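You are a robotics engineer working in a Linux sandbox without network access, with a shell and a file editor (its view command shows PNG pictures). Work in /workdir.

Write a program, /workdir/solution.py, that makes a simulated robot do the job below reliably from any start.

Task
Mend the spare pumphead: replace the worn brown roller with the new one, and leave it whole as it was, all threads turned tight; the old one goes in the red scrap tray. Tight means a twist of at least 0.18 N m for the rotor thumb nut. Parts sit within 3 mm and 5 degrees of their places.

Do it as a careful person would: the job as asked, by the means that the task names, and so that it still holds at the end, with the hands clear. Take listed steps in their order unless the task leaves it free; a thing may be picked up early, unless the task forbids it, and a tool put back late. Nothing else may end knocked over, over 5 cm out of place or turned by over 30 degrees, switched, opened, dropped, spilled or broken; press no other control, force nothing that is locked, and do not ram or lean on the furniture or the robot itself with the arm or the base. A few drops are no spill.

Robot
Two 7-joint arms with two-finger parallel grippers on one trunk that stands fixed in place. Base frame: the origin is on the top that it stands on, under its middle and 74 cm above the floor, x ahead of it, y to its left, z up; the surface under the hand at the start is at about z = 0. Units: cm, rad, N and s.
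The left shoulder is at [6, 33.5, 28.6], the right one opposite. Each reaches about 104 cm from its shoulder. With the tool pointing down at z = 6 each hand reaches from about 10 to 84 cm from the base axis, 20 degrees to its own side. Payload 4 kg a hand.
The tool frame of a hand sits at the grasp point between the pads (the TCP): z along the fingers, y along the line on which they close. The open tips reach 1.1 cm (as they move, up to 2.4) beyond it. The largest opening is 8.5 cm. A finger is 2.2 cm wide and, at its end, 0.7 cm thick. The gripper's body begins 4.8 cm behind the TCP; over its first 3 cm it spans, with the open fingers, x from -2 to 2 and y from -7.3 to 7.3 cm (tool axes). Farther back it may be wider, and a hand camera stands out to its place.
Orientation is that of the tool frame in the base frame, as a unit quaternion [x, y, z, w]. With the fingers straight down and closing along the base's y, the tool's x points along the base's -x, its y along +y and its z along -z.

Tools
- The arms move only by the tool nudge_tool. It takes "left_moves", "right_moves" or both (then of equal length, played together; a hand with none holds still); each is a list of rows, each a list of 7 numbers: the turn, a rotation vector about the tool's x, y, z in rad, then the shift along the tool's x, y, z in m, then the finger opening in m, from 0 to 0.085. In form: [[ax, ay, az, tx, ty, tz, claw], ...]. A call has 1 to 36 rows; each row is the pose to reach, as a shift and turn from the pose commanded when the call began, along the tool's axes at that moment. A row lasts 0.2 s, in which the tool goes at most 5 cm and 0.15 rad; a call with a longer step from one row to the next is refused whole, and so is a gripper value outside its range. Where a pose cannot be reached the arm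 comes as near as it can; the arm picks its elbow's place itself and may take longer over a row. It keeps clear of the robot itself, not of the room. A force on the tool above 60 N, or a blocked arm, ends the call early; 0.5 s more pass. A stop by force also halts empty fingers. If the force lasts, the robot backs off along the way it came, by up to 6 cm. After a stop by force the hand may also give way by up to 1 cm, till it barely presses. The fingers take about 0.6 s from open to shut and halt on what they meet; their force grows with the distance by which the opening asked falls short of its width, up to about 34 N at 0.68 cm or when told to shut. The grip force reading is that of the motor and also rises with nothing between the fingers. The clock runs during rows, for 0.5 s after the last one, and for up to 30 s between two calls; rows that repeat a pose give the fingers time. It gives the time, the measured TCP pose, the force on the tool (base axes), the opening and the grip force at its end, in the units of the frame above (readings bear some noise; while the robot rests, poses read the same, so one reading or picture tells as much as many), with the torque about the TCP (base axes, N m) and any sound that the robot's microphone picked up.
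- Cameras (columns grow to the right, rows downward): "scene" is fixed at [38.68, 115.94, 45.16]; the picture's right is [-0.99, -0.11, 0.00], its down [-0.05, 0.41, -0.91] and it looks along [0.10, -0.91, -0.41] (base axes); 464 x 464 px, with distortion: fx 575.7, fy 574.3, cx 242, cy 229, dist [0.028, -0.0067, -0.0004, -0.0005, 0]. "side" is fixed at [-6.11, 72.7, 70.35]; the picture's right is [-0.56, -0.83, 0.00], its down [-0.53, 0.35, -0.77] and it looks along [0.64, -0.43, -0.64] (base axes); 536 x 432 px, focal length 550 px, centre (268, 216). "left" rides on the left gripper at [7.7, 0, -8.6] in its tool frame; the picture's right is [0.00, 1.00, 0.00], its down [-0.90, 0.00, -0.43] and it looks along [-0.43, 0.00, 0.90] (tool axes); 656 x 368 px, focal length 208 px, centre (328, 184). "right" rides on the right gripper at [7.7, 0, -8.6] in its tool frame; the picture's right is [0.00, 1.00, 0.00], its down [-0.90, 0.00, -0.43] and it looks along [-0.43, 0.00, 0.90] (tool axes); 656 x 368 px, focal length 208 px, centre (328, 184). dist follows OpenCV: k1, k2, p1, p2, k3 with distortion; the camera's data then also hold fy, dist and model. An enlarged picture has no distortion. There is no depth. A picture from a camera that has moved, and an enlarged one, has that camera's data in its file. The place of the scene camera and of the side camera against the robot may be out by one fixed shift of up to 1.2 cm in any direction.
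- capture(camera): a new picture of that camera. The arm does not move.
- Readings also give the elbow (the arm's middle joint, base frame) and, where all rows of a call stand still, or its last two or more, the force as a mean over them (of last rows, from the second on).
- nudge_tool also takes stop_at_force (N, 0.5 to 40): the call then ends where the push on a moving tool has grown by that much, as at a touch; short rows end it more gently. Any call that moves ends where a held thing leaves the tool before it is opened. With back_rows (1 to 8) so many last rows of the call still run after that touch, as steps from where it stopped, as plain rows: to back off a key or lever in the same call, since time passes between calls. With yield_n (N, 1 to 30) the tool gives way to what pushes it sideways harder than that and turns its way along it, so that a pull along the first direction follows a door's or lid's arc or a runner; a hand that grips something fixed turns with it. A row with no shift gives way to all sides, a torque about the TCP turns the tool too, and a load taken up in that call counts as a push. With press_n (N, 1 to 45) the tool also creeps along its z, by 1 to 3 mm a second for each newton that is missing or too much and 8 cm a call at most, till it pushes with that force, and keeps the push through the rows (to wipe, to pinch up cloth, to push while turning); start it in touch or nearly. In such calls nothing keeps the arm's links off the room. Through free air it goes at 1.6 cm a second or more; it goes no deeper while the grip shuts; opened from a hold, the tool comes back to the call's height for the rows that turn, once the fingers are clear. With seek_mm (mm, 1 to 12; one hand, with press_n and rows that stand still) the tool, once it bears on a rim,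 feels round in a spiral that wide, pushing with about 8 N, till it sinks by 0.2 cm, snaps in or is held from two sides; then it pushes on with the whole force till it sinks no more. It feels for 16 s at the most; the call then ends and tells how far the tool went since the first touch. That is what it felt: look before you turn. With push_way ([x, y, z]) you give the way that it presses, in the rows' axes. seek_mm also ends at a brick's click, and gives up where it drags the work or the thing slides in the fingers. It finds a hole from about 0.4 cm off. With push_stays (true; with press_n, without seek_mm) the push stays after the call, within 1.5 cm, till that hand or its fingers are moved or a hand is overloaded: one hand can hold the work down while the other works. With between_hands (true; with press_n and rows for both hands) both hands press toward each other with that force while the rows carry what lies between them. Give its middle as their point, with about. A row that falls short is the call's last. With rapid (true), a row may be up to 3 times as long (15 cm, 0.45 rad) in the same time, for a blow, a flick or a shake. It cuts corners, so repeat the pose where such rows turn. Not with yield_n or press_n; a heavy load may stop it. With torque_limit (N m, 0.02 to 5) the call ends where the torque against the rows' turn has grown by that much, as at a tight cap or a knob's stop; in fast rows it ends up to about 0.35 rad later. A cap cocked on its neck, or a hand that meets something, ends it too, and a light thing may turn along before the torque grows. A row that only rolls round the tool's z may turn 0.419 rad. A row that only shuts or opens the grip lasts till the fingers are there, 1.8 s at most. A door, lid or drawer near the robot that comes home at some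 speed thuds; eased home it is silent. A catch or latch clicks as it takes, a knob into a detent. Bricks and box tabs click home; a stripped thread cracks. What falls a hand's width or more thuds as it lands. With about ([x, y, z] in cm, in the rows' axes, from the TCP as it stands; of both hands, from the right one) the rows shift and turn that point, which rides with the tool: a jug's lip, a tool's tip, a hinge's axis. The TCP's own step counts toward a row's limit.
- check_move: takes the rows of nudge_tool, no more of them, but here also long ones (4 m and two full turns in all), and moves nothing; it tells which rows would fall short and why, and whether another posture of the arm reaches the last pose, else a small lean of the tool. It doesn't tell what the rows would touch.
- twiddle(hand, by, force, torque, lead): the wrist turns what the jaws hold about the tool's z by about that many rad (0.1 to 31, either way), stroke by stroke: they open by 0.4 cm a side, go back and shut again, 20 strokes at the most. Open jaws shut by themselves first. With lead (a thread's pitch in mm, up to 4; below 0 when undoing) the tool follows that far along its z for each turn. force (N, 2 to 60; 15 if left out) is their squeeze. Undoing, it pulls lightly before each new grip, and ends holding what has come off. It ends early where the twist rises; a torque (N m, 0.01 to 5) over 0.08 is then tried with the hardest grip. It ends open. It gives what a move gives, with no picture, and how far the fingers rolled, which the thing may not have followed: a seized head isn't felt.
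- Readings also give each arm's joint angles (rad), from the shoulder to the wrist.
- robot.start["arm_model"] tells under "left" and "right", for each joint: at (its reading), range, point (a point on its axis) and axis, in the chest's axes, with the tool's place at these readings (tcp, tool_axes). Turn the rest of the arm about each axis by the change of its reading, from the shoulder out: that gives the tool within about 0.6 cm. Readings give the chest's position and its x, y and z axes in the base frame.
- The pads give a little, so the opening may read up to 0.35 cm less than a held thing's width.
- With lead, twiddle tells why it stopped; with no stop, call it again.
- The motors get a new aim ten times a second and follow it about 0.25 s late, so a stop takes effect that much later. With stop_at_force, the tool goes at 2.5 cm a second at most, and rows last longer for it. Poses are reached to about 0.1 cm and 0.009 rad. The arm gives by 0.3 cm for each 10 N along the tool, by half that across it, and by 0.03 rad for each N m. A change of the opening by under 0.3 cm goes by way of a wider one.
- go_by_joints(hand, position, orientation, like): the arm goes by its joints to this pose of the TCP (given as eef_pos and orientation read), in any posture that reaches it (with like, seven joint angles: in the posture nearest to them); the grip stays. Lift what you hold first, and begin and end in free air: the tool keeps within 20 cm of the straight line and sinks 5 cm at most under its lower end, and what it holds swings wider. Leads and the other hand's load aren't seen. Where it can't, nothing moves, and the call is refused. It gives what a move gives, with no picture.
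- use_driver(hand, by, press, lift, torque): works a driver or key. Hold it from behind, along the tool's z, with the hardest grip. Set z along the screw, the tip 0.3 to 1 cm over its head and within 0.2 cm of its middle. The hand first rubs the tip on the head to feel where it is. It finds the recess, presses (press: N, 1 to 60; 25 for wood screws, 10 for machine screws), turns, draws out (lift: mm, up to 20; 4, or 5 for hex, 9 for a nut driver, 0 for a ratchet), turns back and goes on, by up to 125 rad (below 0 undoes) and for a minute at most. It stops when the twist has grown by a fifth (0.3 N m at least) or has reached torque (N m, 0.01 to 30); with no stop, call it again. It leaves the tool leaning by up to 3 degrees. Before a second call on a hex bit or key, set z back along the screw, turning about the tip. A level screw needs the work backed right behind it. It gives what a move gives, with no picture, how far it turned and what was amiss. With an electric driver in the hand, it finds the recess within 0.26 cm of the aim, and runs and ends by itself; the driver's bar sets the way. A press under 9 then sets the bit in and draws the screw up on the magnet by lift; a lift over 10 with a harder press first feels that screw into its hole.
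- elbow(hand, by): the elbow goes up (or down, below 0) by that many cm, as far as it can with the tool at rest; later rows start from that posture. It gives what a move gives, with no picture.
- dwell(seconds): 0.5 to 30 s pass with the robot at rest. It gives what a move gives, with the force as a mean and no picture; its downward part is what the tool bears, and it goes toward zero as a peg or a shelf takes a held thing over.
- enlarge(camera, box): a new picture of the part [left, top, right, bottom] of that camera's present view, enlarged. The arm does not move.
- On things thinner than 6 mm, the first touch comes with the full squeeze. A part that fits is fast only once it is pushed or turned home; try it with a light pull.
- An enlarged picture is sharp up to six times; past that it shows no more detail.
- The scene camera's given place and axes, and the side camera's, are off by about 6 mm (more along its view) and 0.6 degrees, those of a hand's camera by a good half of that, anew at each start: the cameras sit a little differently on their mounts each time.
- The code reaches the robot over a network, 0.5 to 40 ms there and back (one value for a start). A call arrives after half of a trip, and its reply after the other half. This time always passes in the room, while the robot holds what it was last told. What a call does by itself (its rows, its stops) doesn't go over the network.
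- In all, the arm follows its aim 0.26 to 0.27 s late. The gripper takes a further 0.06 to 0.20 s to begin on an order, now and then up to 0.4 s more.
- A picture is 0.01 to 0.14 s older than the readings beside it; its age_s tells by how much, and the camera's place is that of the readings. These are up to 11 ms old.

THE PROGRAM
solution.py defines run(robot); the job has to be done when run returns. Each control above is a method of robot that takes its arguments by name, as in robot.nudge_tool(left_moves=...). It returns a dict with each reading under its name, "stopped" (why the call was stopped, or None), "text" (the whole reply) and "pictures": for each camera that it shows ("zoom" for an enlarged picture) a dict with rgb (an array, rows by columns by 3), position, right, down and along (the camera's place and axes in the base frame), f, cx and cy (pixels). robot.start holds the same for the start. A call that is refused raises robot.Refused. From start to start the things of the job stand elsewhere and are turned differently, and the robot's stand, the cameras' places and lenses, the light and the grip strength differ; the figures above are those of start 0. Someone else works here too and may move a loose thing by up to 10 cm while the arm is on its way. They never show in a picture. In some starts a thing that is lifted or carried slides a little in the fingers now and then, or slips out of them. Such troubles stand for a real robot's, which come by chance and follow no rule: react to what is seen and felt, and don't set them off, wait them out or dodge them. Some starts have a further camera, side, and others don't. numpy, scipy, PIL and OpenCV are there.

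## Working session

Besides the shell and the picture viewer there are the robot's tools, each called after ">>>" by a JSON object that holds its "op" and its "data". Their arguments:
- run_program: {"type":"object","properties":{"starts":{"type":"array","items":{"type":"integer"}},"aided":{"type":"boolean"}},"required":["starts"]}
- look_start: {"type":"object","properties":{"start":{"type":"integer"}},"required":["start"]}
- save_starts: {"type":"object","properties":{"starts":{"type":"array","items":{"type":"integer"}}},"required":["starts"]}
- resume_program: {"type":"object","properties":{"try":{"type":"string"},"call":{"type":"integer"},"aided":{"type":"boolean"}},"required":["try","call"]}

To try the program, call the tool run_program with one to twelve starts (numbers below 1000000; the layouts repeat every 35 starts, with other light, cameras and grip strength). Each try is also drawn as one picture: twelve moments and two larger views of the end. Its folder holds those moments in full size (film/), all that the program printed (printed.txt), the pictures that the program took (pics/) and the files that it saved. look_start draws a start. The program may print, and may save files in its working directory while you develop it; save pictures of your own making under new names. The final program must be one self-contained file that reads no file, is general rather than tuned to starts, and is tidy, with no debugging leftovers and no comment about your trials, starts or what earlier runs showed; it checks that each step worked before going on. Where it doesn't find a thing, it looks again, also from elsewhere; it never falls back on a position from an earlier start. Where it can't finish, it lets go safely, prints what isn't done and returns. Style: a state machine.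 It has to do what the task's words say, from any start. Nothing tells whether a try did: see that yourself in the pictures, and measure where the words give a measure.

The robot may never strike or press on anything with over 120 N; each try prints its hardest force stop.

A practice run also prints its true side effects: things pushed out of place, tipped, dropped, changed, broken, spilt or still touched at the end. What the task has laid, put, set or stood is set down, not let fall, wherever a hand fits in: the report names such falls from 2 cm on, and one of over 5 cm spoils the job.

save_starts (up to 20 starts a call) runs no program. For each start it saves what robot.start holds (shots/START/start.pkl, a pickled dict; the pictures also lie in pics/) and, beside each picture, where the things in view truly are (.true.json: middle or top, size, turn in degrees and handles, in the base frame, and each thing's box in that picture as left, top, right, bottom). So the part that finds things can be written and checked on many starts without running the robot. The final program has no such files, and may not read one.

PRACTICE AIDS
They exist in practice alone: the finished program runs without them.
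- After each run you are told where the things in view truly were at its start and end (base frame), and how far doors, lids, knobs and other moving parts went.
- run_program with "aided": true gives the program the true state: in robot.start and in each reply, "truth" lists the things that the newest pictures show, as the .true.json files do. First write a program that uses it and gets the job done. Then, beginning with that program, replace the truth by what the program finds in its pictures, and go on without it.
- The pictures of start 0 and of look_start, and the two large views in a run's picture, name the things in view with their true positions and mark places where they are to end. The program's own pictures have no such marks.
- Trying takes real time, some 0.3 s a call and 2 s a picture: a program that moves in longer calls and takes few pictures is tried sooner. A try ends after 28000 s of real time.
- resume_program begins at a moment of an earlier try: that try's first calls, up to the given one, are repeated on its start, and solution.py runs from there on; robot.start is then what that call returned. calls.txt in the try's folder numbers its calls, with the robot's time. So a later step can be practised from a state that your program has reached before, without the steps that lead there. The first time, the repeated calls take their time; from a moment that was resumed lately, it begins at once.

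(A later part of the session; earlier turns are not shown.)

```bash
        if part is not bench.cover:
            bench.overview(self.hand, self.held_posts())
            if chart.bare[chart.distances(xy) < part.girth + 2].mean() < 0.9:
                raise Trouble(f"the place for the {part.name} is taken")
        self.regrips += 1
        if not self.set_down(xy, yaw):
            return self.hunt
        return self.found

    def scrap(self):
        bench = self.bench
        for _ in range(3):
            yaw = self.hover(bench.scrap)
            seen = bench.spot_tray(bench.overview(self.hand, self.held_posts()), RED)
            if seen is None:
                seen = self.look_around("scrap tray", lambda hand, view: bench.spot_tray(view, RED), bench.scrap)
            moved, bench.scrap = apart(seen, bench.scrap), seen
            if moved < 2.0:
                return self.found if self.set_down(seen, yaw) else self.hunt
        raise Trouble("the scrap tray is not where it was seen")

    def mount_yaws(self, seat):
        """The hand's yaws for mounting the held part, each with a cost."""
        bench, part, hand = self.bench, self.part, self.hand
        as_it_was = seat[5] - self.hold[5]
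        if part is bench.new:
            return [(0.0, seat[5] + np.pi), (0.5, seat[5])]
        if part is bench.disc:
            return [(2.0 * abs(k), as_it_was + k * THIRD) for k in (-1, 0, 1)]
        if part is bench.nut:
            return [(MAX_TWIST - twist, hand.over(seat, TRAVEL, twist)[3]) for twist in (MAX_TWIST - 0.05, 2.0, 1.5)]
        return [(2.0 * abs(a), as_it_was + a) for a in np.arange(-11, 13) * np.pi / 12]

    def mount(self):
        """Lowers the part onto its pin, shaft or rim, feeling for it where it does not go on at once."""
        bench, part, hand = self.bench, self.part, self.hand
        seat = bench.seat_of(part)
        stance = self.choose([(cost, hand, self.carry_stance(seat[:3], yaw)) for cost, yaw in self.mount_yaws(seat)],
                             2 * part.radius + 1.4)
        hand.travel(stance, self.height())
        if not self.check_head():
            return self.carry
        self.check_hold()
        if not self.fit_to_mount():
            return self.set_aside
        seat, yaw = bench.seat_of(part), stance[3]
        if part is bench.disc:
            yaw += wrap(seat[5] - self.hold[5] - yaw, THIRD)
        entry = self.carry_stance(at(seat, part.entry), yaw)
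        hand.go(raised(entry, min(APPROACH, hand.place[2] - entry[2])))
        if hand.feel(entry[2] + 0.5 - hand.place[2], 0.5, 4):
            raise Trouble(f"the {part.name} met something on its way down")
        hand.settle(raised(entry, 0.5))
        if part is bench.nut:
            return self.start_thread
        hand.feel(part.seat - part.entry - 0.9, 0.12, 3)
        for width_mm in (3, 3, 5, 5):
            if self.held_pose()[2] < part.seat + 0.22 or not self.holding():
                break
            hand.seek(width_mm)
        foot = self.held_pose()
        if not self.holding() or foot[2] > part.seat + 0.22 or apart(foot, seat) > 0.6:
            raise Trouble(f"the {part.name} does not go home")
        self.let_go(APPROACH + 1.0)
        if not self.see_seated():
            return self.hunt
        bench.set_mounted(part)
        return self.step_done

    def start_thread(self):
        """Turns the nut on the shaft under a light push, and pulls to feel whether the thread has caught."""
        hand, nut = self.hand, self.bench.nut
        if not hand.feel(-1.2, 0.12, 3):
            raise Trouble("the nut missed the shaft")
        place, axes = hand.aim
        middle = self.held_pose()[:3]
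        turns = [turn(-a * axes[:, 2]) for a in np.linspace(0, hand.polar_now()[3] + MAX_TWIST, 37)[1:]]
        hand.play([(middle + t @ (place - middle), t @ axes) for t in turns], press_n=4, torque_limit=0.15)
        if not hand.feel(0.45, 0.05, 4) or not self.holding():
            raise Trouble("the nut's thread has not caught")
        self.hold = None
        hand.set_fingers(2 * nut.radius + 1.4)
        self.bench.set_mounted(nut)
        return self.tighten

    def tighten(self):
        for _ in range(6):
            stopped = self.turn_nut(1, torque=TIGHT)
            if "torque asked" in stopped:
                self.hand.feel(APPROACH + 1.0, 0.5, 10)
                if not self.see_seated():
                    raise Trouble("the nut is tight but not down on the collar")
                return self.step_done
            if stopped:
                raise Trouble(f"the nut does not turn on ({stopped})")
        raise Trouble("the nut does not get tight")

    # ---- states: when things are not as they should be, and the end

    def hunt(self):
        """Looks for a part that is not where it should be."""
        bench, part = self.bench, self.part
        near = self.hand.place if part.pose is None else part.pose
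        part.pose = self.look_around(part.name, lambda hand, view: bench.spot_part(hand, view, part), near)
        self.troubles += 1
        return self.found if self.troubles < 8 else self.give_up

    def found(self):
        """The part has been seen lying loose: that may be all that the step asks for."""
        in_tray = apart(self.part.middle(self.part.pose), self.bench.scrap) < 4.5
        return self.step_done if self.goal == ASIDE or (self.goal == SCRAP and in_tray) else self.reach_loose

    def recover(self):
        """Backs off upward and goes on from what the fingers hold."""
        hand = self.hand
        if not self.main.calibrated:
            return self.survey
        was_held = self.hold is not None
        hand.set_fingers(hand.gap)
        if not (was_held and self.holding()):
            self.hold = None
            hand.set_fingers(min(max(2 * self.part.radius, hand.opening) + 1.4, 8.5))
        if hand.place[2] < self.height() - 0.5:
            hand.feel(self.height() - hand.place[2], 0.5, 20)
        if self.hold is not None:
            return self.carry
        if was_held:
            self.part.mounted, self.part.pose = False, None
        return self.next_step

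    def finish(self):
        for hand in self.hands:
            hand.park()
        print("The pumphead is mended.")

    def give_up(self):
        for part, goal in self.steps:
            print(f"Not done: the {part.name} is not {goal}.")
        if self.hold is not None and self.holding():
            xy = self.bench.free_spot(self.part, [self.hand])
            self.set_down(xy, self.hover(xy))
        self.hand.set_fingers(min(self.hand.opening + 1.4, 8.5))
        self.hand.park()


def run(robot):
    Job(robot).run()
EOF
cat > src/z_dev.py <<'EOF'


# ======== development wrapper (not part of the final program)
import pickle as _pickle, time as _time, traceback as _tb
class _Rec:
    def __init__(s, robot):
        s.r, s.Refused, s.start, s.f, s.n, s.now, s.truth = robot, robot.Refused, robot.start, open('log.pkl', 'wb'), 0, 0.0, {}
        s.save('start', {}, robot.start)
    def save(s, name, kw, r):
        q = dict(r)
        if 'pictures' in q: q['pictures'] = {k: dict(p, rgb=cv2.imencode('.png', np.asarray(p['rgb']))[1]) for k, p in q['pictures'].items()}
        _pickle.dump((name, kw, q), s.f); s.f.flush(); s.now = r.get('time', s.now); s.n += 1
        for t in r.get('truth') or []:
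            if 'centre' in t: s.truth[t['name']] = t
    def __getattr__(s, name):
        def call(**kw):
            try: r = getattr(s.r, name)(**kw)
            except s.Refused as e:
                s.save(name, kw, {'refused': str(e)}); raise
            s.save(name, kw, r)
            if name in ('twiddle', 'elbow') or (name == 'nudge_tool' and (r['stopped'] or 'press_n' in kw)):
                side = kw.get('hand') or ('left' if 'left_moves' in kw else 'right')
                _note(' ', name, {k: v for k, v in kw.items() if 'moves' not in k and k not in ('hand', 'push_way')}, r[side + '_eef_pos'], 'F', r[side + '_ft_force'], 'w', r[side + '_gripper_width'], 'j7', r[side + '_joint angles'][6], r.get('fingers rolled', ''), (r['stopped'] or '').replace('the force on the tool changed by as much as was asked', 'touch').split('; the commanded')[0][:170])
            return r
        return call
_REC = []
def _fmt(x):
    if isinstance(x, np.ndarray): return np.array2string(x, precision=2, suppress_small=True, max_line_width=200)
    if isinstance(x, float): return f'{x:.2f}'
    if isinstance(x, tuple): return ' '.join(map(_fmt, x))
    return str(x)
def _note(*a):
    with open('notes.txt', 'a') as f: print(f'{_REC[0].n:4d} {_REC[0].now:6.1f}', *map(_fmt, a), file=f)
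def _trace(cls, name, show):
    f = getattr(cls, name)
    def g(self, *a, **k):
        r = f(self, *a, **k); show(self, a, r); return r
    g.__name__ = name; setattr(cls, name, g)
def _state(name):
    f = getattr(Job, name)
    def g(self):
        _note('==', name, self.part.name if self.steps else '', self.hand.side)
        try: return f(self)
        except Exception as e:
            _note('!!', repr(e)[:300]); raise
    g.__name__ = name; setattr(Job, name, g)
for _n in _STATES if '_STATES' in dir() else 'survey calibrate find_worn reach_mounted reach_loose unscrew lift set_aside scrap mount start_thread tighten hunt recover finish give_up inspect'.split():
    if hasattr(Job, _n): _state(_n)
_trace(Bench, 'judge', lambda s, a, r: _note('   judge', a[1].name, len(a[2]), r, 'd', r[0] - a[2][0] if len(a[2]) == 1 else ''))
_trace(Bench, 'see_head', lambda s, a, r: _note('   head', r if r is None or s.head is None else r - s.head))
_trace(Bench, 'place_head', lambda s, a, r: _note('   place_head', s.head, [np.round(h.trim, 3).tolist() for h in s.hands if h.trim.any()]))
_trace(Bench, 'spot_tray', lambda s, a, r: _note('   tray', r))
_trace(Job, 'choose', lambda s, a, r: _note('   choose', s.hand.side, r, 'polar', s.hand.polar(r)[[0, 3]], 'clear', clearance(r, a[1], s.bench.obstacles(s.part))))
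_trace(Job, 'check_hold', lambda s, a, r: _note('   hold', s.hold, 'w', s.hand.opening))
_trace(Job, 'see_seated', lambda s, a, r: _note('   seated', r))
def run(robot):
    t0 = _time.time(); rec = _Rec(robot); _REC.append(rec)
    try: Job(rec).run()
    except Exception: _note(_tb.format_exc()); _tb.print_exc()
    print('real', round(_time.time() - t0), 'cpu', round(_time.process_time()))
EOF
cat > mk.sh <<'EOF'
#!/bin/bash
# mk.sh dev | final
cd /workdir
if [ "$1" = final ]; then cat src/[a-h]_*.py > solution.py; else cat src/[a-h]_*.py src/z_dev.py > solution.py; fi
python -m py_compile solution.py && wc -l solution.py; python -m pyflakes solution.py 2>/dev/null
EOF
chmod +x mk.sh; ./mk.sh dev; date
```

```text
1413 solution.py
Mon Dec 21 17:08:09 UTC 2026
```

>>> {"op": "run_program", "data": {"starts": [0,5,20,23], "aided": true}}

```text
start 0: the program ran to its end; ended at 578 s after 359 calls; force stops 0; side effects: none; picture: runs/012_start0/film.png
truly, at the start (base frame, cm): spare pumphead middle [43.0, 36.7, 4.2], turned -175.0 degrees; new roller middle [36.0, 21.8, 1.2], turned 67.0 degrees; white roller middle [41.3, 35.5, 4.7], turned -175.0 degrees; white roller middle [44.9, 35.8, 4.7], turned -175.0 degrees; rotor disc middle [43.0, 36.7, 6.3], turned -175.0 degrees; brass collar middle [43.0, 36.7, 7.2], turned -175.0 degrees; rotor thumb nut middle [43.0, 36.7, 8.6], turned -175.0 degrees; clear rotor cover middle [43.0, 36.7, 7.6], turned -175.0 degrees; worn brown roller middle [42.9, 38.8, 4.7], turned -175.0 degrees; red scrap tray top [61.9, 60.6, 0.4], turned -157.0 degrees; green spares tray middle [24.4, 30.9, 0.6], turned -137.0 degrees; red scrap tray middle [61.9, 60.6, 1.4], turned -157.0 degrees
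truly, at the end (base frame, cm): spare pumphead middle [43.0, 36.7, 4.2], turned -175.0 degrees; new roller middle [42.8, 38.8, 4.7], turned -104.0 degrees; white roller middle [41.3, 35.5, 4.7], turned -175.0 degrees; white roller middle [44.9, 35.8, 4.7], turned -174.0 degrees; rotor disc middle [50.2, 40.7, 1.8], turned -149.0 degrees; brass collar middle [46.1, 20.0, 0.6], turned 155.0 degrees; rotor thumb nut middle [46.1, 53.5, 0.9], turned 3.0 degrees; clear rotor cover middle [63.1, 32.1, 4.6], turned -176.0 degrees; worn brown roller middle [61.7, 60.9, 1.6], turned -160.0 degrees; red scrap tray top [61.9, 60.6, 0.4], turned -157.0 degrees
cover: set aside
thumb nut: set aside
collar: set aside
disc: set aside
worn roller: put in the scrap tray
new roller: mounted
mount: the disc met something on its way down
hunt: the disc is nowhere to be seen
hunt: the disc is nowhere to be seen
Not done: the disc is not mounted.
Not done: the collar is not mounted.
Not done: the thumb nut is not mounted.
Not done: the cover is not mounted.
real 840 cpu 57

start 5: the program ran to its end; ended at 837 s after 452 calls; force stops 0; side effects: none; picture: runs/012_start5/film.png
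truly, at the start (base frame, cm): spare pumphead middle [45.3, -29.3, 4.2], turned 164.0 degrees; new roller middle [40.9, -6.0, 1.2], turned -17.0 degrees; white roller middle [43.3, -29.8, 4.7], turned 164.0 degrees; white roller middle [46.8, -30.8, 4.7], turned 164.0 degrees; rotor disc middle [45.3, -29.3, 6.3], turned 164.0 degrees; brass collar middle [45.3, -29.3, 7.2], turned 164.0 degrees; rotor thumb nut middle [45.3, -29.3, 8.6], turned 164.0 degrees; clear rotor cover middle [45.3, -29.3, 7.6], turned 164.0 degrees; worn brown roller middle [45.9, -27.3, 4.7], turned 164.0 degrees; red scrap tray top [58.8, -42.7, 0.4], turned 140.0 degrees; red scrap tray middle [58.8, -42.7, 1.4], turned 140.0 degrees; green spares tray middle [25.3, -10.2, 0.6], turned 135.0 degrees
truly, at the end (base frame, cm): spare pumphead middle [45.3, -29.3, 4.2], turned 164.0 degrees; new roller middle [45.9, -27.3, 4.7], turned -17.0 degrees; white roller middle [43.3, -29.8, 4.7], turned 164.0 degrees; white roller middle [46.7, -30.8, 4.7], turned 164.0 degrees; rotor disc middle [45.3, -29.3, 6.3], turned 164.0 degrees; brass collar middle [45.3, -29.3, 7.2], turned 161.0 degrees; rotor thumb nut middle [45.3, -29.3, 8.6], turned 9.0 degrees; clear rotor cover middle [45.3, -29.3, 7.6], turned 158.0 degrees; worn brown roller middle [58.6, -42.8, 1.6], turned 150.0 degrees; red scrap tray top [58.8, -42.7, 0.4], turned 140.0 degrees
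cover: set aside
set_aside: the right hand did not get to its place (stopped in row 12 (right hand): the held thing left the tool; the commanded pose is now the measured one)
thumb nut: set aside
collar: set aside
disc: set aside
worn roller: put in the scrap tray
new roller: mounted
disc: mounted
collar: mounted
thumb nut: mounted
cover: mounted
The pumphead is mended.
real 1212 cpu 29

start 20: the program ran to its end; ended at 431 s after 239 calls; force stops 0; side effects: none; picture: runs/012_start20/film.png
truly, at the start (base frame, cm): spare pumphead middle [21.7, 2.8, 4.2], turned 78.0 degrees; new roller middle [20.6, 26.4, 1.2], turned -89.0 degrees; white roller middle [21.1, 4.8, 4.7], turned 78.0 degrees; white roller middle [20.3, 1.2, 4.7], turned 78.0 degrees; rotor disc middle [21.7, 2.8, 6.3], turned 78.0 degrees; brass collar middle [21.7, 2.8, 7.2], turned 78.0 degrees; rotor thumb nut middle [21.7, 2.8, 8.6], turned 78.0 degrees; clear rotor cover middle [21.7, 2.8, 7.6], turned 78.0 degrees; worn brown roller middle [23.8, 2.3, 4.7], turned 78.0 degrees; red scrap tray top [26.9, -28.9, 0.4], turned 117.0 degrees; green spares tray middle [30.8, 19.6, 0.6], turned 91.0 degrees; red scrap tray middle [26.9, -28.9, 1.4], turned 117.0 degrees
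truly, at the end (base frame, cm): spare pumphead middle [21.7, 2.8, 4.2], turned 78.0 degrees; new roller middle [20.6, 26.4, 1.2], turned -89.0 degrees; white roller middle [21.1, 4.8, 4.7], turned 78.0 degrees; white roller middle [20.4, 1.2, 4.7], turned 78.0 degrees; rotor disc middle [37.0, -0.4, 0.3], turned 78.0 degrees; brass collar middle [38.0, 7.1, 0.6], turned 94.0 degrees; rotor thumb nut middle [18.0, -13.9, 0.9], turned 78.0 degrees; clear rotor cover middle [36.6, -12.0, 4.6], turned 78.0 degrees; worn brown roller middle [27.1, -29.1, 1.6], turned 63.0 degrees; red scrap tray top [26.9, -28.9, 0.4], turned 117.0 degrees
cover: set aside
set_aside: the place of the thumb nut is out of reach
thumb nut: set aside
collar: set aside
disc: set aside
worn roller: put in the scrap tray
reach_loose: the fingers met something over the new roller
reach_loose: the fingers met something over the new roller
reach_loose: the fingers met something over the new roller
reach_loose: the fingers met something over the new roller
reach_loose: the fingers met something over the new roller
reach_loose: the fingers met something over the new roller
Not done: the new roller is not mounted.
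Not done: the disc is not mounted.
Not done: the collar is not mounted.
Not done: the thumb nut is not mounted.
Not done: the cover is not mounted.
real 665 cpu 18

start 23: the program ran to its end; ended at 348 s after 175 calls; force stops 0; side effects: none; picture: runs/012_start23/film.png
truly, at the start (base frame, cm): spare pumphead middle [30.7, 32.7, 4.2], turned -119.0 degrees; new roller middle [11.9, 21.5, 1.6], turned 15.0 degrees; white roller middle [30.7, 30.6, 4.7], turned -119.0 degrees; white roller middle [32.5, 33.7, 4.7], turned -119.0 degrees; rotor disc middle [30.7, 32.7, 6.3], turned -119.0 degrees; brass collar middle [30.7, 32.7, 7.2], turned -119.0 degrees; rotor thumb nut middle [30.7, 32.7, 8.6], turned -119.0 degrees; clear rotor cover middle [30.7, 32.7, 7.6], turned -119.0 degrees; worn brown roller middle [28.9, 33.7, 4.7], turned -119.0 degrees; red scrap tray top [40.3, 47.3, 0.4], turned -104.0 degrees; red scrap tray middle [40.3, 47.3, 1.4], turned -104.0 degrees; green spares tray middle [10.3, 18.1, 0.6], turned -164.0 degrees
truly, at the end (base frame, cm): spare pumphead middle [30.7, 32.7, 4.2], turned -119.0 degrees; new roller middle [11.9, 21.5, 1.6], turned 15.0 degrees; white roller middle [30.7, 30.6, 4.7], turned -119.0 degrees; white roller middle [32.5, 33.7, 4.7], turned -119.0 degrees; rotor disc middle [54.9, 21.4, 0.3], turned -134.0 degrees; brass collar middle [44.0, 21.1, 0.6], turned -133.0 degrees; rotor thumb nut middle [47.5, 29.5, 0.9], turned -106.0 degrees; clear rotor cover middle [34.8, 12.1, 4.6], turned -149.0 degrees; worn brown roller middle [28.9, 33.7, 4.7], turned -119.0 degrees; red scrap tray top [40.3, 47.3, 0.4], turned -104.0 degrees
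cover: set aside
thumb nut: set aside
collar: set aside
disc: set aside
reach_mounted: the place of the worn roller is out of reach
reach_mounted: the place of the worn roller is out of reach
reach_mounted: the place of the worn roller is out of reach
reach_mounted: the place of the worn roller is out of reach
reach_mounted: the place of the worn roller is out of reach
reach_mounted: the place of the worn roller is out of reach
reach_mounted: the place of the worn roller is out of reach
reach_mounted: the place of the worn roller is out of reach
Not done: the worn roller is not put in the scrap tray.
Not done: the new roller is not mounted.
Not done: the disc is not mounted.
Not done: the collar is not mounted.
Not done: the thumb nut is not mounted.
Not done: the cover is not mounted.
real 576 cpu 15
```

```bash
cd /workdir; cut -c1-210 runs/012_start5/notes.txt
```

```text
   1    0.0 == survey cover left
   9    6.0    head [ 45.18 -29.13  -0.07   0.     0.    -0.27]
  12    7.8    tray [ 58.7  -42.72]
  12    7.8 == calibrate cover left
  14   10.7    tray [ 25.1  -10.48]
  17   15.3    tray [27.33 -8.92]
  20   19.9    tray None
  25   26.0    place_head [ 45.19 -29.37   0.     0.     0.    -0.27] [[0.062, -0.055, 0.15, 0.001, -0.001, -0.0]]
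  29   27.6    judge new roller 1 [40.74 -6.09  0.1   0.    0.    0.  ] 0.94 d [ 0.29 -0.68  0.1   0.    0.    0.  ]
  29   27.6    judge new roller 10 [39.94 -4.67  0.73  1.31  0.83  0.  ] 0.65 d 
  29   27.6 == reach_mounted cover right
  31   30.2    head [-0.05  0.01  0.    0.    0.   -0.  ]
  32   30.2    choose right [ 45.19 -29.37  12.7   -3.05   0.  ] polar [39.36  0.  ] clear 1.46
  36   35.4 == lift cover right
  37   36.9 == set_aside cover right
  38   36.9    choose right [ 38.85 -48.93   9.63   2.71   0.  ] polar [36.5   0.02] clear 10.84
  40   39.4    judge cover 1 [-0.28  0.19 -9.63  0.   -0.    2.77] 0.63 d [-0.11  0.19 -0.    0.   -0.    0.  ]
  40   39.4    judge cover 14 [ 0.81  0.16 -9.64  0.   -0.13  2.77] 0.81 d 
  40   39.4    hold [ 0.81  0.16 -9.64  0.   -0.13  2.77] w 2.81
  43   43.8   nudge_tool {'stop_at_force': 3} [38.56, -48.66, 10.08] F [-0.2, -0.4, -0.6] w 2.77 j7 0.48  stopped in row 5 (right hand): touch
  46   47.3    judge cover 1 [ 38.91 -49.36  -0.     0.     0.    -0.8 ] 0.66 d [-0.09 -0.36 -0.    0.    0.    0.  ]
  46   47.3    judge cover 20 [ 32.92 -42.39   1.4    1.24   0.93   0.  ] 0.27 d 
  46   47.3 == reach_mounted thumb nut right
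  48   50.8    head [-0.   -0.01  0.    0.    0.   -0.  ]
  49   50.8    choose right [ 45.19 -29.37  10.5   -3.03   0.  ] polar [39.36  0.02] clear 1.12
  53   54.8 == unscrew thumb nut right
  57  123.5   twiddle {'by': -31, 'lead': -1.0, 'force': 25, 'torque': 0.6} [45.32, -29.27, 10.69] F [0.4, 0.0, -0.5] w 3.78 j7 2.99 -14.49 
  62  196.6   twiddle {'by': -31, 'lead': -1.0, 'force': 25, 'torque': 0.6} [45.16, -29.38, 10.94] F [-0.1, -0.1, 0.0] w 3.83 j7 2.98 -14.49 
  65  249.8   twiddle {'by': -31, 'lead': -1.0, 'force': 25, 'torque': 0.6} [45.32, -29.34, 11.59] F [-0.1, 0.2, 0.1] w 2.60 j7 2.95 -11.35 it has come off its thread and is still held
  65  249.8 == lift thumb nut right
  66  250.8 == set_aside thumb nut right
  84  250.8    choose right [ 38.5  -14.39   2.7    1.6   -0.01] polar [37.45 -2.06] clear 3.90
  87  264.7   nudge_tool {} [38.48, -14.19, 16.05] F [-0.4, -0.5, 0.7] w 0.00 j7 -2.04  stopped in row 12 (right hand): the held thing left the tool
  87  264.7 !! Trouble('the right hand did not get to its place (stopped in row 12 (right hand): the held thing left the tool; the commanded pose is now the measured one)')
  87  264.7 == recover thumb nut right
  89  267.0 == hunt thumb nut right
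  93  268.2    judge thumb nut 1 [45.41 -2.9  -0.    0.    0.    0.  ] 0.72 d [ 0.22  0.33 -0.    0.    0.    0.  ]
  93  268.2    judge thumb nut 1 [45.54 -2.51  1.7   3.14  0.    0.  ] 0.87 d [0.34 0.72 0.   0.   0.   0.  ]
  93  268.2    judge thumb nut 20 [46.19 -1.67  1.26  1.25 -0.93  0.  ] 0.67 d 
  93  268.2 == reach_mounted collar right
  95  270.9    head [0.04 0.05 0.   0.   0.   0.01]
  96  270.9    choose right [ 45.19 -29.37   9.25   1.5    0.  ] polar [39.36 -1.74] clear 0.33
 101  277.4 == lift collar right
 102  279.5 == set_aside collar right
 103  279.5    choose right [ 38.51 -14.52   2.6    2.02  -0.  ] polar [37.4  -1.64] clear 4.65
 106  281.6    judge collar 1 [ 0.02  0.16 -2.61  0.    0.   -1.77] 1.00 d [ 0.01  0.16 -0.01  0.    0.    0.  ]
 106  281.6    judge collar 14 [ 0.02  0.16 -2.63  0.    0.03 -1.77] 1.00 d 
 106  281.6    hold [ 0.02  0.16 -2.61  0.    0.   -1.77] w 2.17
 109  286.8   nudge_tool {'stop_at_force': 3} [38.64, -14.49, 2.89] F [0.1, -0.2, -0.3] w 2.13 j7 -1.66  stopped in row 7 (right hand): touch
 112  290.5    judge collar 1 [ 38.49 -14.48   0.01   0.     0.     0.25] 0.99 d [-0.01  0.02  0.01  0.    0.    0.  ]
 112  290.5    judge collar 10 [ 38.38 -14.2    1.1    1.32   0.44   0.  ] 0.65 d 
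 112  290.5 == reach_mounted disc right
 114  292.9    head [-0.08 -0.05  0.    0.    0.    0.01]
 115  292.9    judge disc 35 [ 45.17 -29.46   6.06   0.     0.     1.3 ] 0.95 d 
 116  292.9    choose right [ 45.19 -29.37   8.1    1.3    0.  ] polar [39.36 -1.94] clear 0.42
 122  301.2 == lift disc right
 123  303.6 == set_aside disc right
 124  303.6    choose right [ 63.   -25.95   2.16   1.56  -0.  ] polar [57.44 -1.71] clear 4.26
 127  305.9    judge disc 1 [-0.05  0.13 -2.14  0.   -0.   -0.  ] 0.97 d [ 0.01  0.13  0.02  0.   -0.   -0.  ]
 127  305.9    judge disc 14 [-0.06  0.13 -2.1   0.   -0.01 -0.  ] 0.97 d 
 127  305.9    hold [-0.05  0.13 -2.14  0.   -0.   -0.  ] w 5.57
 130  312.1   nudge_tool {'stop_at_force': 3} [63.28, -25.88, 2.21] F [-0.5, -0.1, 0.4] w 5.57 j7 -1.63  stopped in row 9 (right hand): touch
 133  315.6    judge disc 15 [ 63.19 -25.93   0.01   0.     0.     1.56] 0.95 d 
 133  315.6 == find_worn worn roller right
 135  318.4 == reach_mounted worn roller right
 137  319.8    head [-0.04 -0.02  0.    0.    0.    0.01]
 138  319.8    choose right [ 45.76 -27.35   7.     4.44   0.  ] polar [40.16  1.16] clear -1.04
 145  332.5 == lift worn roller right
 146  335.2 == scrap worn roller right
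 147  335.2    choose right [ 58.73 -42.67   3.89   4.18   0.  ] polar [53.61  1.22] clear -0.50
 149  337.8    tray [ 58.47 -42.99]
 150  337.8    judge worn roller 1 [ 0.14 -0.1  -3.47  0.    0.   -3.14] 0.96 d [ 0.07 -0.1   0.02  0.    0.    0.  ]
 150  337.8    judge worn roller 14 [ 0.08 -0.09 -3.43  0.    0.02 -3.14] 0.96 d 
 150  337.8    hold [ 0.14 -0.1  -3.47  0.    0.   -3.14] w 2.01
 153  343.8   nudge_tool {'stop_at_force': 3} [58.57, -42.78, 3.82] F [-0.4, 0.0, 0.9] w 2.01 j7 0.91  stopped in row 10 (right hand): touch
 156  347.3    judge worn roller 1 [ 58.49 -42.81   0.4    0.     0.     1.04] 0.98 d [0.01 0.18 0.   0.   0.   0.  ]
 156  347.3    judge worn roller 10 [ 57.74 -43.93   1.4   -1.51   0.98   0.  ] 0.52 d 
 156  347.3 == reach_loose new roller right
 157  347.3    choose right [40.74 -6.09  3.5  -1.84  0.  ] polar [43.94  0.64] clear 2.26
 159  351.7    judge new roller 1 [40.77 -6.02  0.    0.    0.    0.  ] 0.97 d [0.03 0.07 0.   0.   0.   0.  ]
 163  355.3    judge new roller 1 [40.77 -6.02  0.01  0.    0.    0.  ] 0.98 d [-0.01  0.    0.01  0.    0.    0.  ]
 168  361.2 == lift new roller right
 168  361.2 == mount new roller right
 169  361.2    choose right [ 45.81 -27.18   6.91   4.44   0.  ] polar [40.23  1.15] clear -0.96
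 171  364.0    head [ 0.03 -0.07  0.    0.    0.    0.  ]
 172  364.0    judge new roller 1 [ 0.16 -0.04 -3.4   0.   -0.    1.84] 0.91 d [-0.03 -0.04  0.    0.    0.    0.  ]
 172  364.0    judge new roller 14 [ 0.17 -0.05 -3.45  0.    0.02  1.84] 0.91 d 
 172  364.0    hold [ 0.16 -0.04 -3.4   0.   -0.    1.84] w 2.04
 178  372.3   nudge_tool {'stop_at_force': 3} [45.87, -27.18, 9.18] F [1.1, -1.8, -1.2] w 2.04 j7 0.75  stopped in row 12 (right hand): touch
 179  382.4   nudge_tool {'press_n': 8, 'seek_mm': 3} [45.94, -27.23, 6.91] F [-0.4, -0.1, 0.4] w 2.04 j7 0.76  stopped in row 4 (right hand): it sank and bears again, or is held from two sides
 182  385.9    judge new roller 1 [ 45.83 -27.26   3.67   0.     0.     1.3 ] 0.89 d [0.07 0.09 0.17 0.   0.   0.  ]
 182  385.9    seated True
 182  385.9 == reach_loose disc right
 183  385.9    choose right [ 63.19 -25.93   2.1    4.7    0.  ] polar [57.62  1.44] clear 4.06
 185  388.1    judge disc 15 [ 63.19 -25.87   0.     0.     0.     1.56] 0.94 d 
 189  392.0    judge disc 15 [ 63.2  -25.89   0.01   0.     0.     1.56] 0.95 d 
 192  396.6 == lift disc right
 192  396.6 == mount disc right
 193  396.6    choose right [ 45.18 -29.41   8.17   4.44   0.01] polar [39.35  1.2 ] clear 0.45
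 195  399.2    head [-0.09 -0.08  0.    0.    0.   -0.  ]
 196  399.2    judge disc 1 [ 0.02 -0.09 -2.17  0.   -0.01 -3.14] 0.96 d [ 0.04 -0.09 -0.    0.   -0.    0.  ]
 196  399.2    judge disc 14 [ 0.03 -0.09 -2.19  0.   -0.01 -3.14] 0.96 d 
 196  399.2    hold [ 0.02 -0.09 -2.17  0.   -0.01 -3.14] w 5.55
 202  410.7   nudge_tool {'stop_at_force': 3} [45.35, -29.33, 8.13] F [0.5, 0.4, 0.8] w 5.55 j7 0.81  stopped in row 28 (right hand): touch
 205  414.4    judge disc 1 [ 45.27 -29.34   6.03   0.     0.     1.3 ] 0.91 d [0.08 0.04 0.03 0.   0.   0.  ]
 205  414.4    seated True
 205  414.4 == reach_loose collar right
 206  414.4    choose right [ 38.49 -14.48   2.65  -1.32   0.  ] polar [37.4   1.31] clear 3.95
 208  416.8    judge collar 1 [ 38.49 -14.43   0.     0.     0.     0.25] 0.98 d [0.   0.05 0.   0.   0.   0.  ]
 212  420.3    judge collar 1 [ 38.5  -14.43   0.01   0.     0.     0.25] 0.97 d [ 0.01 -0.    0.01  0.    0.    0.  ]
 215  424.6 == lift collar right
 215  424.6 == mount collar right
 216  424.6    choose right [ 45.21 -29.33   9.25  -1.84   0.  ] polar [39.38  1.21] clear 0.33
 218  427.0    head [ 0.01 -0.09  0.    0.    0.    0.  ]
 219  427.0    judge collar 1 [ 0.17 -0.1  -2.66 -0.   -0.    1.56] 0.98 d [ 0.11 -0.1  -0.01  0.    0.    0.  ]
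 219  427.0    judge collar 14 [ 0.17 -0.1  -2.68 -0.    0.02  1.56] 0.98 d 
 219  427.0    hold [ 0.17 -0.1  -2.66 -0.   -0.    1.56] w 2.21
 225  437.1   nudge_tool {'stop_at_force': 3} [45.28, -29.27, 9.18] F [0.2, 0.5, 0.6] w 2.21 j7 0.82  stopped in row 22 (right hand): touch
 228  440.8    judge collar 1 [ 45.19 -29.36   6.62   0.     0.    -0.27] 0.89 d [-0.01  0.01  0.02  0.    0.    0.  ]
 228  440.8    seated True
 228  440.8 == reach_loose thumb nut right
 229  440.8    choose right [45.82 -3.53  2.74  4.97  0.78] polar [49.53  1.2 ] clear 7.68
 231  446.4   elbow {'by': 15} [45.86, -3.54, 16.05] F [-0.3, 0.1, 0.0] w 5.02 j7 2.25  
 232  446.4    judge thumb nut 1 [45.63 -2.44  1.7   3.14  0.    0.  ] 0.92 d [ 0.09  0.07 -0.    0.    0.    0.  ]
 236  450.0    judge thumb nut 1 [45.59 -2.48  1.7   3.14  0.    0.  ] 0.89 d [-0.04 -0.04 -0.    0.    0.    0.  ]
 241  456.0 == lift thumb nut right
 241  456.0 == set_aside thumb nut right
 242  456.0    choose right [ 46.5  -11.4    0.99   4.71  -0.8 ] polar [45.9   1.08] clear 6.82
 244  461.6   elbow {'by': 15} [46.56, -11.26, 16.04] F [0.3, 0.3, 0.2] w 2.56 j7 0.74  
 246  461.6    judge thumb nut 1 [-0.11 -0.11 -1.48  0.01  2.36  1.82] 0.83 d [-0.17 -0.11 -0.    0.    0.    0.  ]
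 246  461.6    judge thumb nut 14 [-0.12 -0.11 -1.44  0.01  2.37  1.82] 0.77 d 
 246  461.6    hold [-0.11 -0.11 -1.48  0.01  2.36  1.82] w 2.56
 249  467.3   nudge_tool {'stop_at_force': 3} [46.6, -11.62, 2.45] F [0.5, -0.4, 0.3] w 2.56 j7 0.62  stopped in row 9 (right hand): touch
 252  470.8    judge thumb nut 1 [ 46.37 -13.65   0.     0.     0.     0.25] 0.69 d [-0.13 -1.15  0.    0.    0.    0.  ]
 252  470.8    judge thumb nut 1 [ 46.35 -14.09   1.7    3.14   0.     0.  ] 0.44 d [-0.15 -1.59  0.    0.    0.    0.  ]
 252  470.8    judge thumb nut 20 [ 45.54 -12.48   1.26   1.16   0.96   0.  ] 0.60 d 
 252  470.8 == reach_loose thumb nut right
 253  470.8    choose right [ 46.37 -13.65   2.7   -1.57   0.  ] polar [44.77  1.12] clear 5.73
 255  473.8    judge thumb nut 1 [ 46.42 -13.87   0.     0.     0.     0.25] 0.57 d [ 0.04 -0.22  0.    0.    0.    0.  ]
 259  477.3    judge thumb nut 1 [ 46.4  -13.86  -0.     0.     0.     0.25] 0.64 d [-0.01  0.01 -0.    0.    0.    0.  ]
 263  482.9 == lift thumb nut right
 263  482.9 == mount thumb nut right
 264  482.9    choose right [ 45.2  -29.38  10.51   5.23   0.  ] polar [39.37  2.  ] clear 1.12
 266  485.3    head [-0.02 -0.03  0.    0.    0.   -0.  ]
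 267  485.3    judge thumb nut 1 [ 0.02 -0.09 -2.71 -0.   -0.    1.82] 0.54 d [ 0.03 -0.09  0.    0.   -0.    0.  ]
 267  485.3    judge thumb nut 14 [ 0.1  -0.1  -2.69 -0.   -0.11  1.82] 0.72 d 
 267  485.3    hold [ 0.1  -0.1  -2.69 -0.   -0.11  1.82] w 2.53
 267  485.3 == set_aside thumb nut right
 268  485.3    choose right [ 45.22 -13.08   2.68  -0.79   0.11] polar [43.99  1.88] clear 4.70
 271  487.3    judge thumb nut 1 [ 0.18 -0.14 -2.69 -0.   -0.11  1.82] 0.64 d [ 0.08 -0.04  0.    0.    0.    0.  ]
 271  487.3    judge thumb nut 14 [ 0.12 -0.15 -2.64 -0.   -0.1   1.82] 0.66 d 
 271  487.3    hold [ 0.18 -0.14 -2.69 -0.   -0.11  1.82] w 2.53
 274  493.0   nudge_tool {'stop_at_force': 3} [45.41, -13.34, 2.75] F [-0.1, -0.2, 0.6] w 2.53 j7 1.92  stopped in row 9 (right hand): touch
 277  496.5    judge thumb nut 1 [ 45.03 -13.03  -0.     0.     0.     1.04] 0.54 d [ 0.03 -0.03 -0.    0.    0.    0.  ]
 277  496.5    judge thumb nut 1 [ 45.21 -13.19   1.7    3.14   0.     0.  ] 0.57 d [ 0.21 -0.19  0.    0.    0.    0.  ]
 277  496.5    judge thumb nut 20 [ 44.29 -12.33   1.27   1.16   1.19   0.  ] 0.83 d 
 277  496.5 == reach_loose thumb nut right
 278  496.5    choose right [ 45.9  -13.9    2.74  -0.77   0.78] polar [44.24  1.92] clear 2.57
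 280  500.5   elbow {'by': 15} [45.75, -13.8, 15.9] F [-0.3, -0.4, 0.4] w 4.89 j7 2.38  
 281  500.5    judge thumb nut 1 [ 44.29 -12.24   1.26   1.21   1.24   0.  ] 0.84 d [-0.    0.09 -0.    0.05  0.06  0.  ]
 285  504.1    judge thumb nut 1 [ 44.21 -12.23   1.26   1.29   1.27   0.  ] 0.83 d [-0.08  0.01 -0.    0.08  0.03  0.  ]
 290  510.0 == lift thumb nut right
 290  510.0 == set_aside thumb nut right
 291  510.0    choose right [ 41.37 -11.4    2.21  -0.77  -0.8 ] polar [41.44  1.82] clear 2.23
 293  514.9   elbow {'by': 15} [41.45, -11.34, 16.1] F [-0.4, -0.2, -0.3] w 2.53 j7 0.79  
 295  514.9    judge thumb nut 1 [-0.21 -0.04 -2.68  0.03  1.03  0.78] 0.79 d [ 0.28 -0.04 -0.01  0.    0.    0.  ]
 295  514.9    judge thumb nut 14 [ 0.15 -0.   -3.16  0.03  1.05  0.78] 0.80 d 
 295  514.9    hold [-0.21 -0.04 -2.68  0.03  1.03  0.78] w 2.53
 298  520.5   nudge_tool {'stop_at_force': 3} [41.32, -11.28, 2.46] F [-0.4, 0.4, 0.9] w 2.53 j7 0.53  stopped in row 8 (right hand): touch
 301  524.2    judge thumb nut 1 [ 42.11 -12.2    0.01   0.     0.     0.02] 0.83 d [-0.39  0.3   0.01  0.    0.    0.  ]
 301  524.2    judge thumb nut 1 [ 42.17 -12.24   1.69   3.14   0.     0.  ] 0.61 d [-0.33  0.26 -0.01  0.    0.    0.  ]
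 301  524.2    judge thumb nut 20 [ 41.38 -10.33   1.26   1.51   0.07   0.  ] 0.43 d 
 301  524.2 == reach_loose thumb nut right
 302  524.2    choose right [ 42.11 -12.2    2.7   -0.77   0.  ] polar [41.67  1.85] clear 5.91
 304  527.3    judge thumb nut 1 [ 42.22 -12.29   0.     0.     0.     0.02] 0.85 d [ 0.11 -0.09  0.    0.    0.    0.  ]
 308  530.9    judge thumb nut 1 [ 42.18 -12.29   0.01   0.     0.     0.02] 0.91 d [-0.04 -0.    0.01  0.    0.    0.  ]
 312  536.1 == lift thumb nut right
 312  536.1 == mount thumb nut right
 313  536.1    choose right [ 45.18 -29.34  10.42   5.23   0.  ] polar [39.35  2.  ] clear 1.07
 315  538.6    head [-0.02 -0.04  0.    0.    0.   -0.  ]
 316  538.6    judge thumb nut 1 [ 0.12 -0.1  -2.61 -0.   -0.    0.79] 0.86 d [ 0.07 -0.1   0.01  0.   -0.    0.  ]
 316  538.6    judge thumb nut 14 [ 0.05 -0.11 -2.53 -0.   -0.01  0.79] 0.94 d 
 316  538.6    hold [ 0.12 -0.1  -2.61 -0.   -0.    0.79] w 2.51
 321  543.7 == start_thread thumb nut right
 322  545.9   nudge_tool {'stop_at_force': 3} [45.23, -29.24, 10.97] F [1.6, -0.4, -0.4] w 2.49 j7 2.04  stopped in row 8 (right hand): touch
 323  553.7   nudge_tool {'press_n': 4, 'torque_limit': 0.15} [45.19, -29.42, 10.9] F [2.7, 1.9, 3.6] w 2.54 j7 -1.62  
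 324  555.2   nudge_tool {'stop_at_force': 4} [45.19, -29.42, 10.9] F [3.5, 0.7, 0.3] w 2.45 j7 -1.62  stopped in row 5 (right hand): touch
 325  556.3 == tighten thumb nut right
 330  631.0   twiddle {'by': 31, 'lead': 1.0, 'force': 25, 'torque': 0.26} [45.27, -29.32, 10.56] F [-0.2, 0.4, -0.1] w 3.80 j7 -3.04 17.63 
 334  713.1   twiddle {'by': 31, 'lead': 1.0, 'force': 25, 'torque': 0.26} [45.29, -29.3, 10.32] F [0.4, 0.2, 0.4] w 3.80 j7 -0.97 15.60 the twist at the wrist rose to the torque asked for
 336  715.4    judge thumb nut 1 [ 45.19 -29.46   7.82   0.     0.    -0.27] 0.96 d [-0.01 -0.09  0.02  0.    0.    0.  ]
 336  715.4    seated True
 336  715.4 == reach_loose cover right
 337  715.4    choose right [ 38.91 -49.36   9.7    7.73   0.  ] polar [36.75 -1.23] clear 10.66
 339  717.8    judge cover 1 [ 38.87 -49.37  -0.     0.     0.    -0.8 ] 0.67 d [-0.04 -0.01 -0.    0.    0.    0.  ]
 343  720.6    judge cover 1 [ 38.86 -49.38  -0.     0.     0.    -0.8 ] 0.69 d [-0.   -0.01 -0.    0.    0.    0.  ]
 347  725.7 == lift cover right
 347  725.7 == mount cover right
 348  725.7    choose right [ 45.25 -29.5   12.78   1.98  -0.  ] polar [39.41 -1.25] clear 1.50
 350  728.5    head [-0.06 -0.03  0.    0.    0.    0.01]
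 351  728.5    judge cover 1 [ 0.14  0.18 -9.78  0.   -0.   -2.25] 0.60 d [ 0.    0.18 -0.    0.   -0.    0.  ]
 351  728.5    judge cover 14 [ 1.16  0.15 -9.89  0.   -0.11 -2.25] 0.89 d 
 351  728.5    hold [ 1.16  0.15 -9.89  0.   -0.11 -2.25] w 2.78
 351  728.5 == set_aside cover right
 352  728.5    choose right [ 37.14 -48.58   9.96   7.74   0.11] polar [34.82 -1.22] clear 12.45
 354  731.1    judge cover 1 [ 1.1   0.15 -9.89  0.   -0.11 -2.25] 0.84 d [-0.07  0.   -0.    0.    0.    0.  ]
 354  731.1    judge cover 14 [ 0.86  0.15 -9.93  0.   -0.08 -2.25] 0.94 d 
 354  731.1    hold [ 0.86  0.15 -9.93  0.   -0.08 -2.25] w 2.78
 357  736.0   nudge_tool {'stop_at_force': 3} [37.12, -48.69, 10.16] F [1.2, -0.1, 0.8] w 2.78 j7 -0.96  stopped in row 7 (right hand): touch
 360  739.7    judge cover 1 [ 37.43 -49.04  -0.     0.     0.    -0.8 ] 0.69 d [ 0.43 -0.54 -0.    0.    0.    0.  ]
 360  739.7    judge cover 20 [ 37.9  -38.89   1.4    1.53  -0.     0.  ] 0.21 d 
 360  739.7 == reach_loose cover right
 361  739.7    choose right [ 37.43 -49.04   9.7    1.45   0.  ] polar [35.29 -1.22] clear 11.81
 363  741.0    judge cover 1 [ 37.42 -49.07  -0.     0.     0.    -0.8 ] 0.73 d [-0.01 -0.03 -0.    0.    0.    0.  ]
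 367  743.8    judge cover 1 [ 37.42 -49.03  -0.     0.     0.    -0.8 ] 0.69 d [ 0.01  0.04 -0.    0.    0.    0.  ]
 371  748.9 == lift cover right
 371  748.9 == mount cover right
 372  748.9    choose right [ 45.16 -29.3   12.72   1.98   0.  ] polar [39.34 -1.26] clear 1.46
 374  752.4    head [-0.08 -0.04  0.    0.    0.    0.01]
 375  752.4    judge cover 1 [-0.09  0.16 -9.72 -0.   -0.   -2.25] 0.62 d [-0.01  0.16 -0.    0.   -0.    0.  ]
 375  752.4    judge cover 14 [ 0.97  0.13 -9.81 -0.   -0.12 -2.25] 0.87 d 
 375  752.4    hold [ 0.97  0.13 -9.81 -0.   -0.12 -2.25] w 2.75
 375  752.4 == set_aside cover right
 376  752.4    choose right [ 37.15 -48.34   9.86   7.74   0.12] polar [34.72 -1.23] clear 12.27
 378  755.7    judge cover 1 [ 0.88  0.14 -9.81 -0.   -0.12 -2.25] 0.86 d [-0.09  0.01 -0.    0.    0.    0.  ]
 378  755.7    judge cover 14 [ 0.66  0.13 -9.88 -0.   -0.08 -2.25] 0.91 d 
 378  755.7    hold [ 0.88  0.14 -9.81 -0.   -0.12 -2.25] w 2.75
 381  760.2   nudge_tool {'stop_at_force': 3} [37.27, -48.23, 10.16] F [-0.6, 0.9, -0.5] w 2.75 j7 -1.08  stopped in row 5 (right hand): touch
 384  763.7    judge cover 1 [ 36.94 -48.45  -0.     0.     0.    -0.8 ] 0.66 d [-0.06  0.05 -0.    0.    0.    0.  ]
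 384  763.7    judge cover 20 [ 32.48 -40.51   1.4    1.22   0.87   0.  ] 0.25 d 
 384  763.7 == reach_loose cover right
 385  763.7    choose right [ 36.94 -48.45   9.7    1.45   0.  ] polar [34.58 -1.22] clear 12.09
 387  765.2    judge cover 1 [ 36.92 -48.46  -0.     0.     0.    -0.8 ] 0.69 d [-0.01 -0.01 -0.    0.    0.    0.  ]
 391  768.0    judge cover 1 [ 36.93 -48.46  -0.     0.     0.    -0.8 ] 0.69 d [ 0. -0. -0.  0.  0.  0.]
 394  772.3 == lift cover right
 394  772.3 == mount cover right
 395  772.3    choose right [ 45.21 -29.41  12.69   1.98  -0.01] polar [39.37 -1.25] clear 1.45
 397  775.1    head [-0.09 -0.01  0.    0.    0.    0.01]
 398  775.1    judge cover 1 [-0.07  0.15 -9.69 -0.    0.01 -2.25] 0.62 d [-0.05  0.15 -0.    0.   -0.    0.  ]
 398  775.1    judge cover 14 [ 0.98  0.11 -9.81 -0.   -0.11 -2.25] 0.94 d 
 398  775.1    hold [ 0.98  0.11 -9.81 -0.   -0.11 -2.25] w 2.75
 398  775.1 == set_aside cover right
 399  775.1    choose right [ 37.12 -48.44   9.86   7.74   0.11] polar [34.74 -1.23] clear 12.35
 401  777.8    judge cover 1 [ 0.99  0.11 -9.81 -0.   -0.11 -2.25] 0.83 d [ 0.01 -0.01  0.01  0.    0.    0.  ]
 401  777.8    judge cover 14 [-0.36  0.1  -9.92 -0.    0.07 -2.25] 0.94 d 
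 401  777.8    hold [-0.36  0.1  -9.92 -0.    0.07 -2.25] w 2.75
 404  783.1   nudge_tool {'stop_at_force': 3} [36.89, -48.81, 9.98] F [0.2, 0.1, 0.5] w 2.75 j7 -0.75  stopped in row 8 (right hand): touch
 407  786.6    judge cover 1 [ 36.85 -48.3   -0.     0.     0.    -0.8 ] 0.68 d [-0.15  0.2  -0.    0.    0.    0.  ]
 407  786.6    judge cover 20 [ 44.   -50.58   1.4   -0.48  -1.5    0.  ] 0.049965434 d 
 407  786.6 == reach_loose cover right
 408  786.6    choose right [ 36.85 -48.3    9.7    1.45   0.  ] polar [34.43 -1.23] clear 12.12
 410  788.3    judge cover 1 [ 36.87 -48.3   -0.     0.     0.    -0.8 ] 0.66 d [ 0.02 -0.   -0.    0.    0.    0.  ]
 414  791.1    judge cover 1 [ 36.85 -48.28  -0.     0.     0.    -0.8 ] 0.69 d [-0.03  0.03 -0.    0.    0.    0.  ]
 417  795.5 == lift cover right
 417  795.5 == mount cover right
 418  795.5    choose right [ 45.19 -29.36  12.65   1.98  -0.01] polar [39.36 -1.25] clear 1.41
 420  798.3    head [-0.07 -0.04  0.    0.    0.    0.01]
 421  798.3    judge cover 1 [-0.05  0.17 -9.65 -0.    0.01 -2.25] 0.68 d [ 0.02  0.17 -0.    0.   -0.    0.  ]
 421  798.3    judge cover 14 [ 0.97  0.16 -9.7  -0.   -0.11 -2.25] 0.92 d 
 421  798.3    hold [ 0.97  0.16 -9.7  -0.   -0.11 -2.25] w 2.78
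 421  798.3 == set_aside cover right
 422  798.3    choose right [ 37.17 -48.39   9.74   7.74   0.11] polar [34.76 -1.23] clear 12.24
 424  800.9    judge cover 1 [ 0.89  0.13 -9.7  -0.   -0.11 -2.25] 0.91 d [-0.08 -0.02 -0.01  0.   -0.    0.  ]
 424  800.9    judge cover 14 [-0.47  0.12 -9.92 -0.    0.08 -2.25] 0.97 d 
 424  800.9    hold [ 0.89  0.13 -9.7  -0.   -0.11 -2.25] w 2.78
 427  805.4   nudge_tool {'stop_at_force': 3} [37.11, -48.3, 10.13] F [0.1, -0.5, -0.1] w 2.78 j7 -1.11  stopped in row 4 (right hand): touch
 430  809.3    judge cover 1 [ 36.9  -48.65  -0.     0.     0.    -0.8 ] 0.69 d [-0.1  -0.15 -0.    0.    0.    0.  ]
 430  809.3    judge cover 20 [ 30.91 -42.44   1.4    0.9    1.23   0.  ] 0.26 d 
 430  809.3 == reach_loose cover right
 431  809.3    choose right [ 36.9  -48.65   9.7    1.46   0.  ] polar [34.64 -1.22] clear 12.17
 433  810.8    judge cover 1 [ 36.9  -48.66  -0.     0.     0.    -0.8 ] 0.69 d [-0.   -0.01 -0.    0.    0.    0.  ]
 437  813.6    judge cover 1 [ 36.9  -48.65  -0.     0.     0.    -0.8 ] 0.69 d [-0.    0.01 -0.    0.    0.    0.  ]
 440  818.0 == lift cover right
 440  818.0 == mount cover right
 441  818.0    choose right [ 45.23 -29.46  12.65   1.98   0.  ] polar [39.39 -1.25] clear 1.41
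 443  820.8    head [-0.08 -0.04  0.    0.    0.    0.  ]
 444  820.8    judge cover 1 [ 0.02  0.15 -9.65 -0.01 -0.   -2.25] 0.50 d [-0.1   0.15 -0.    0.   -0.    0.  ]
 444  820.8    judge cover 14 [  0.32   0.15 -10.11  -0.01  -0.01  -2.25] 0.97 d 
 444  820.8    hold [  0.32   0.15 -10.11  -0.01  -0.01  -2.25] w 2.76
 449  829.2   nudge_tool {'stop_at_force': 3} [45.37, -29.52, 12.97] F [0.9, -1.6, -1.6] w 2.76 j7 -1.11  stopped in row 16 (right hand): touch
 452  832.9    judge cover 1 [ 45.16 -29.42   2.92   0.     0.    -0.27] 0.97 d [-0.03 -0.04 -0.08  0.    0.    0.  ]
 452  832.9    seated True
 452  832.9 == finish  right
```

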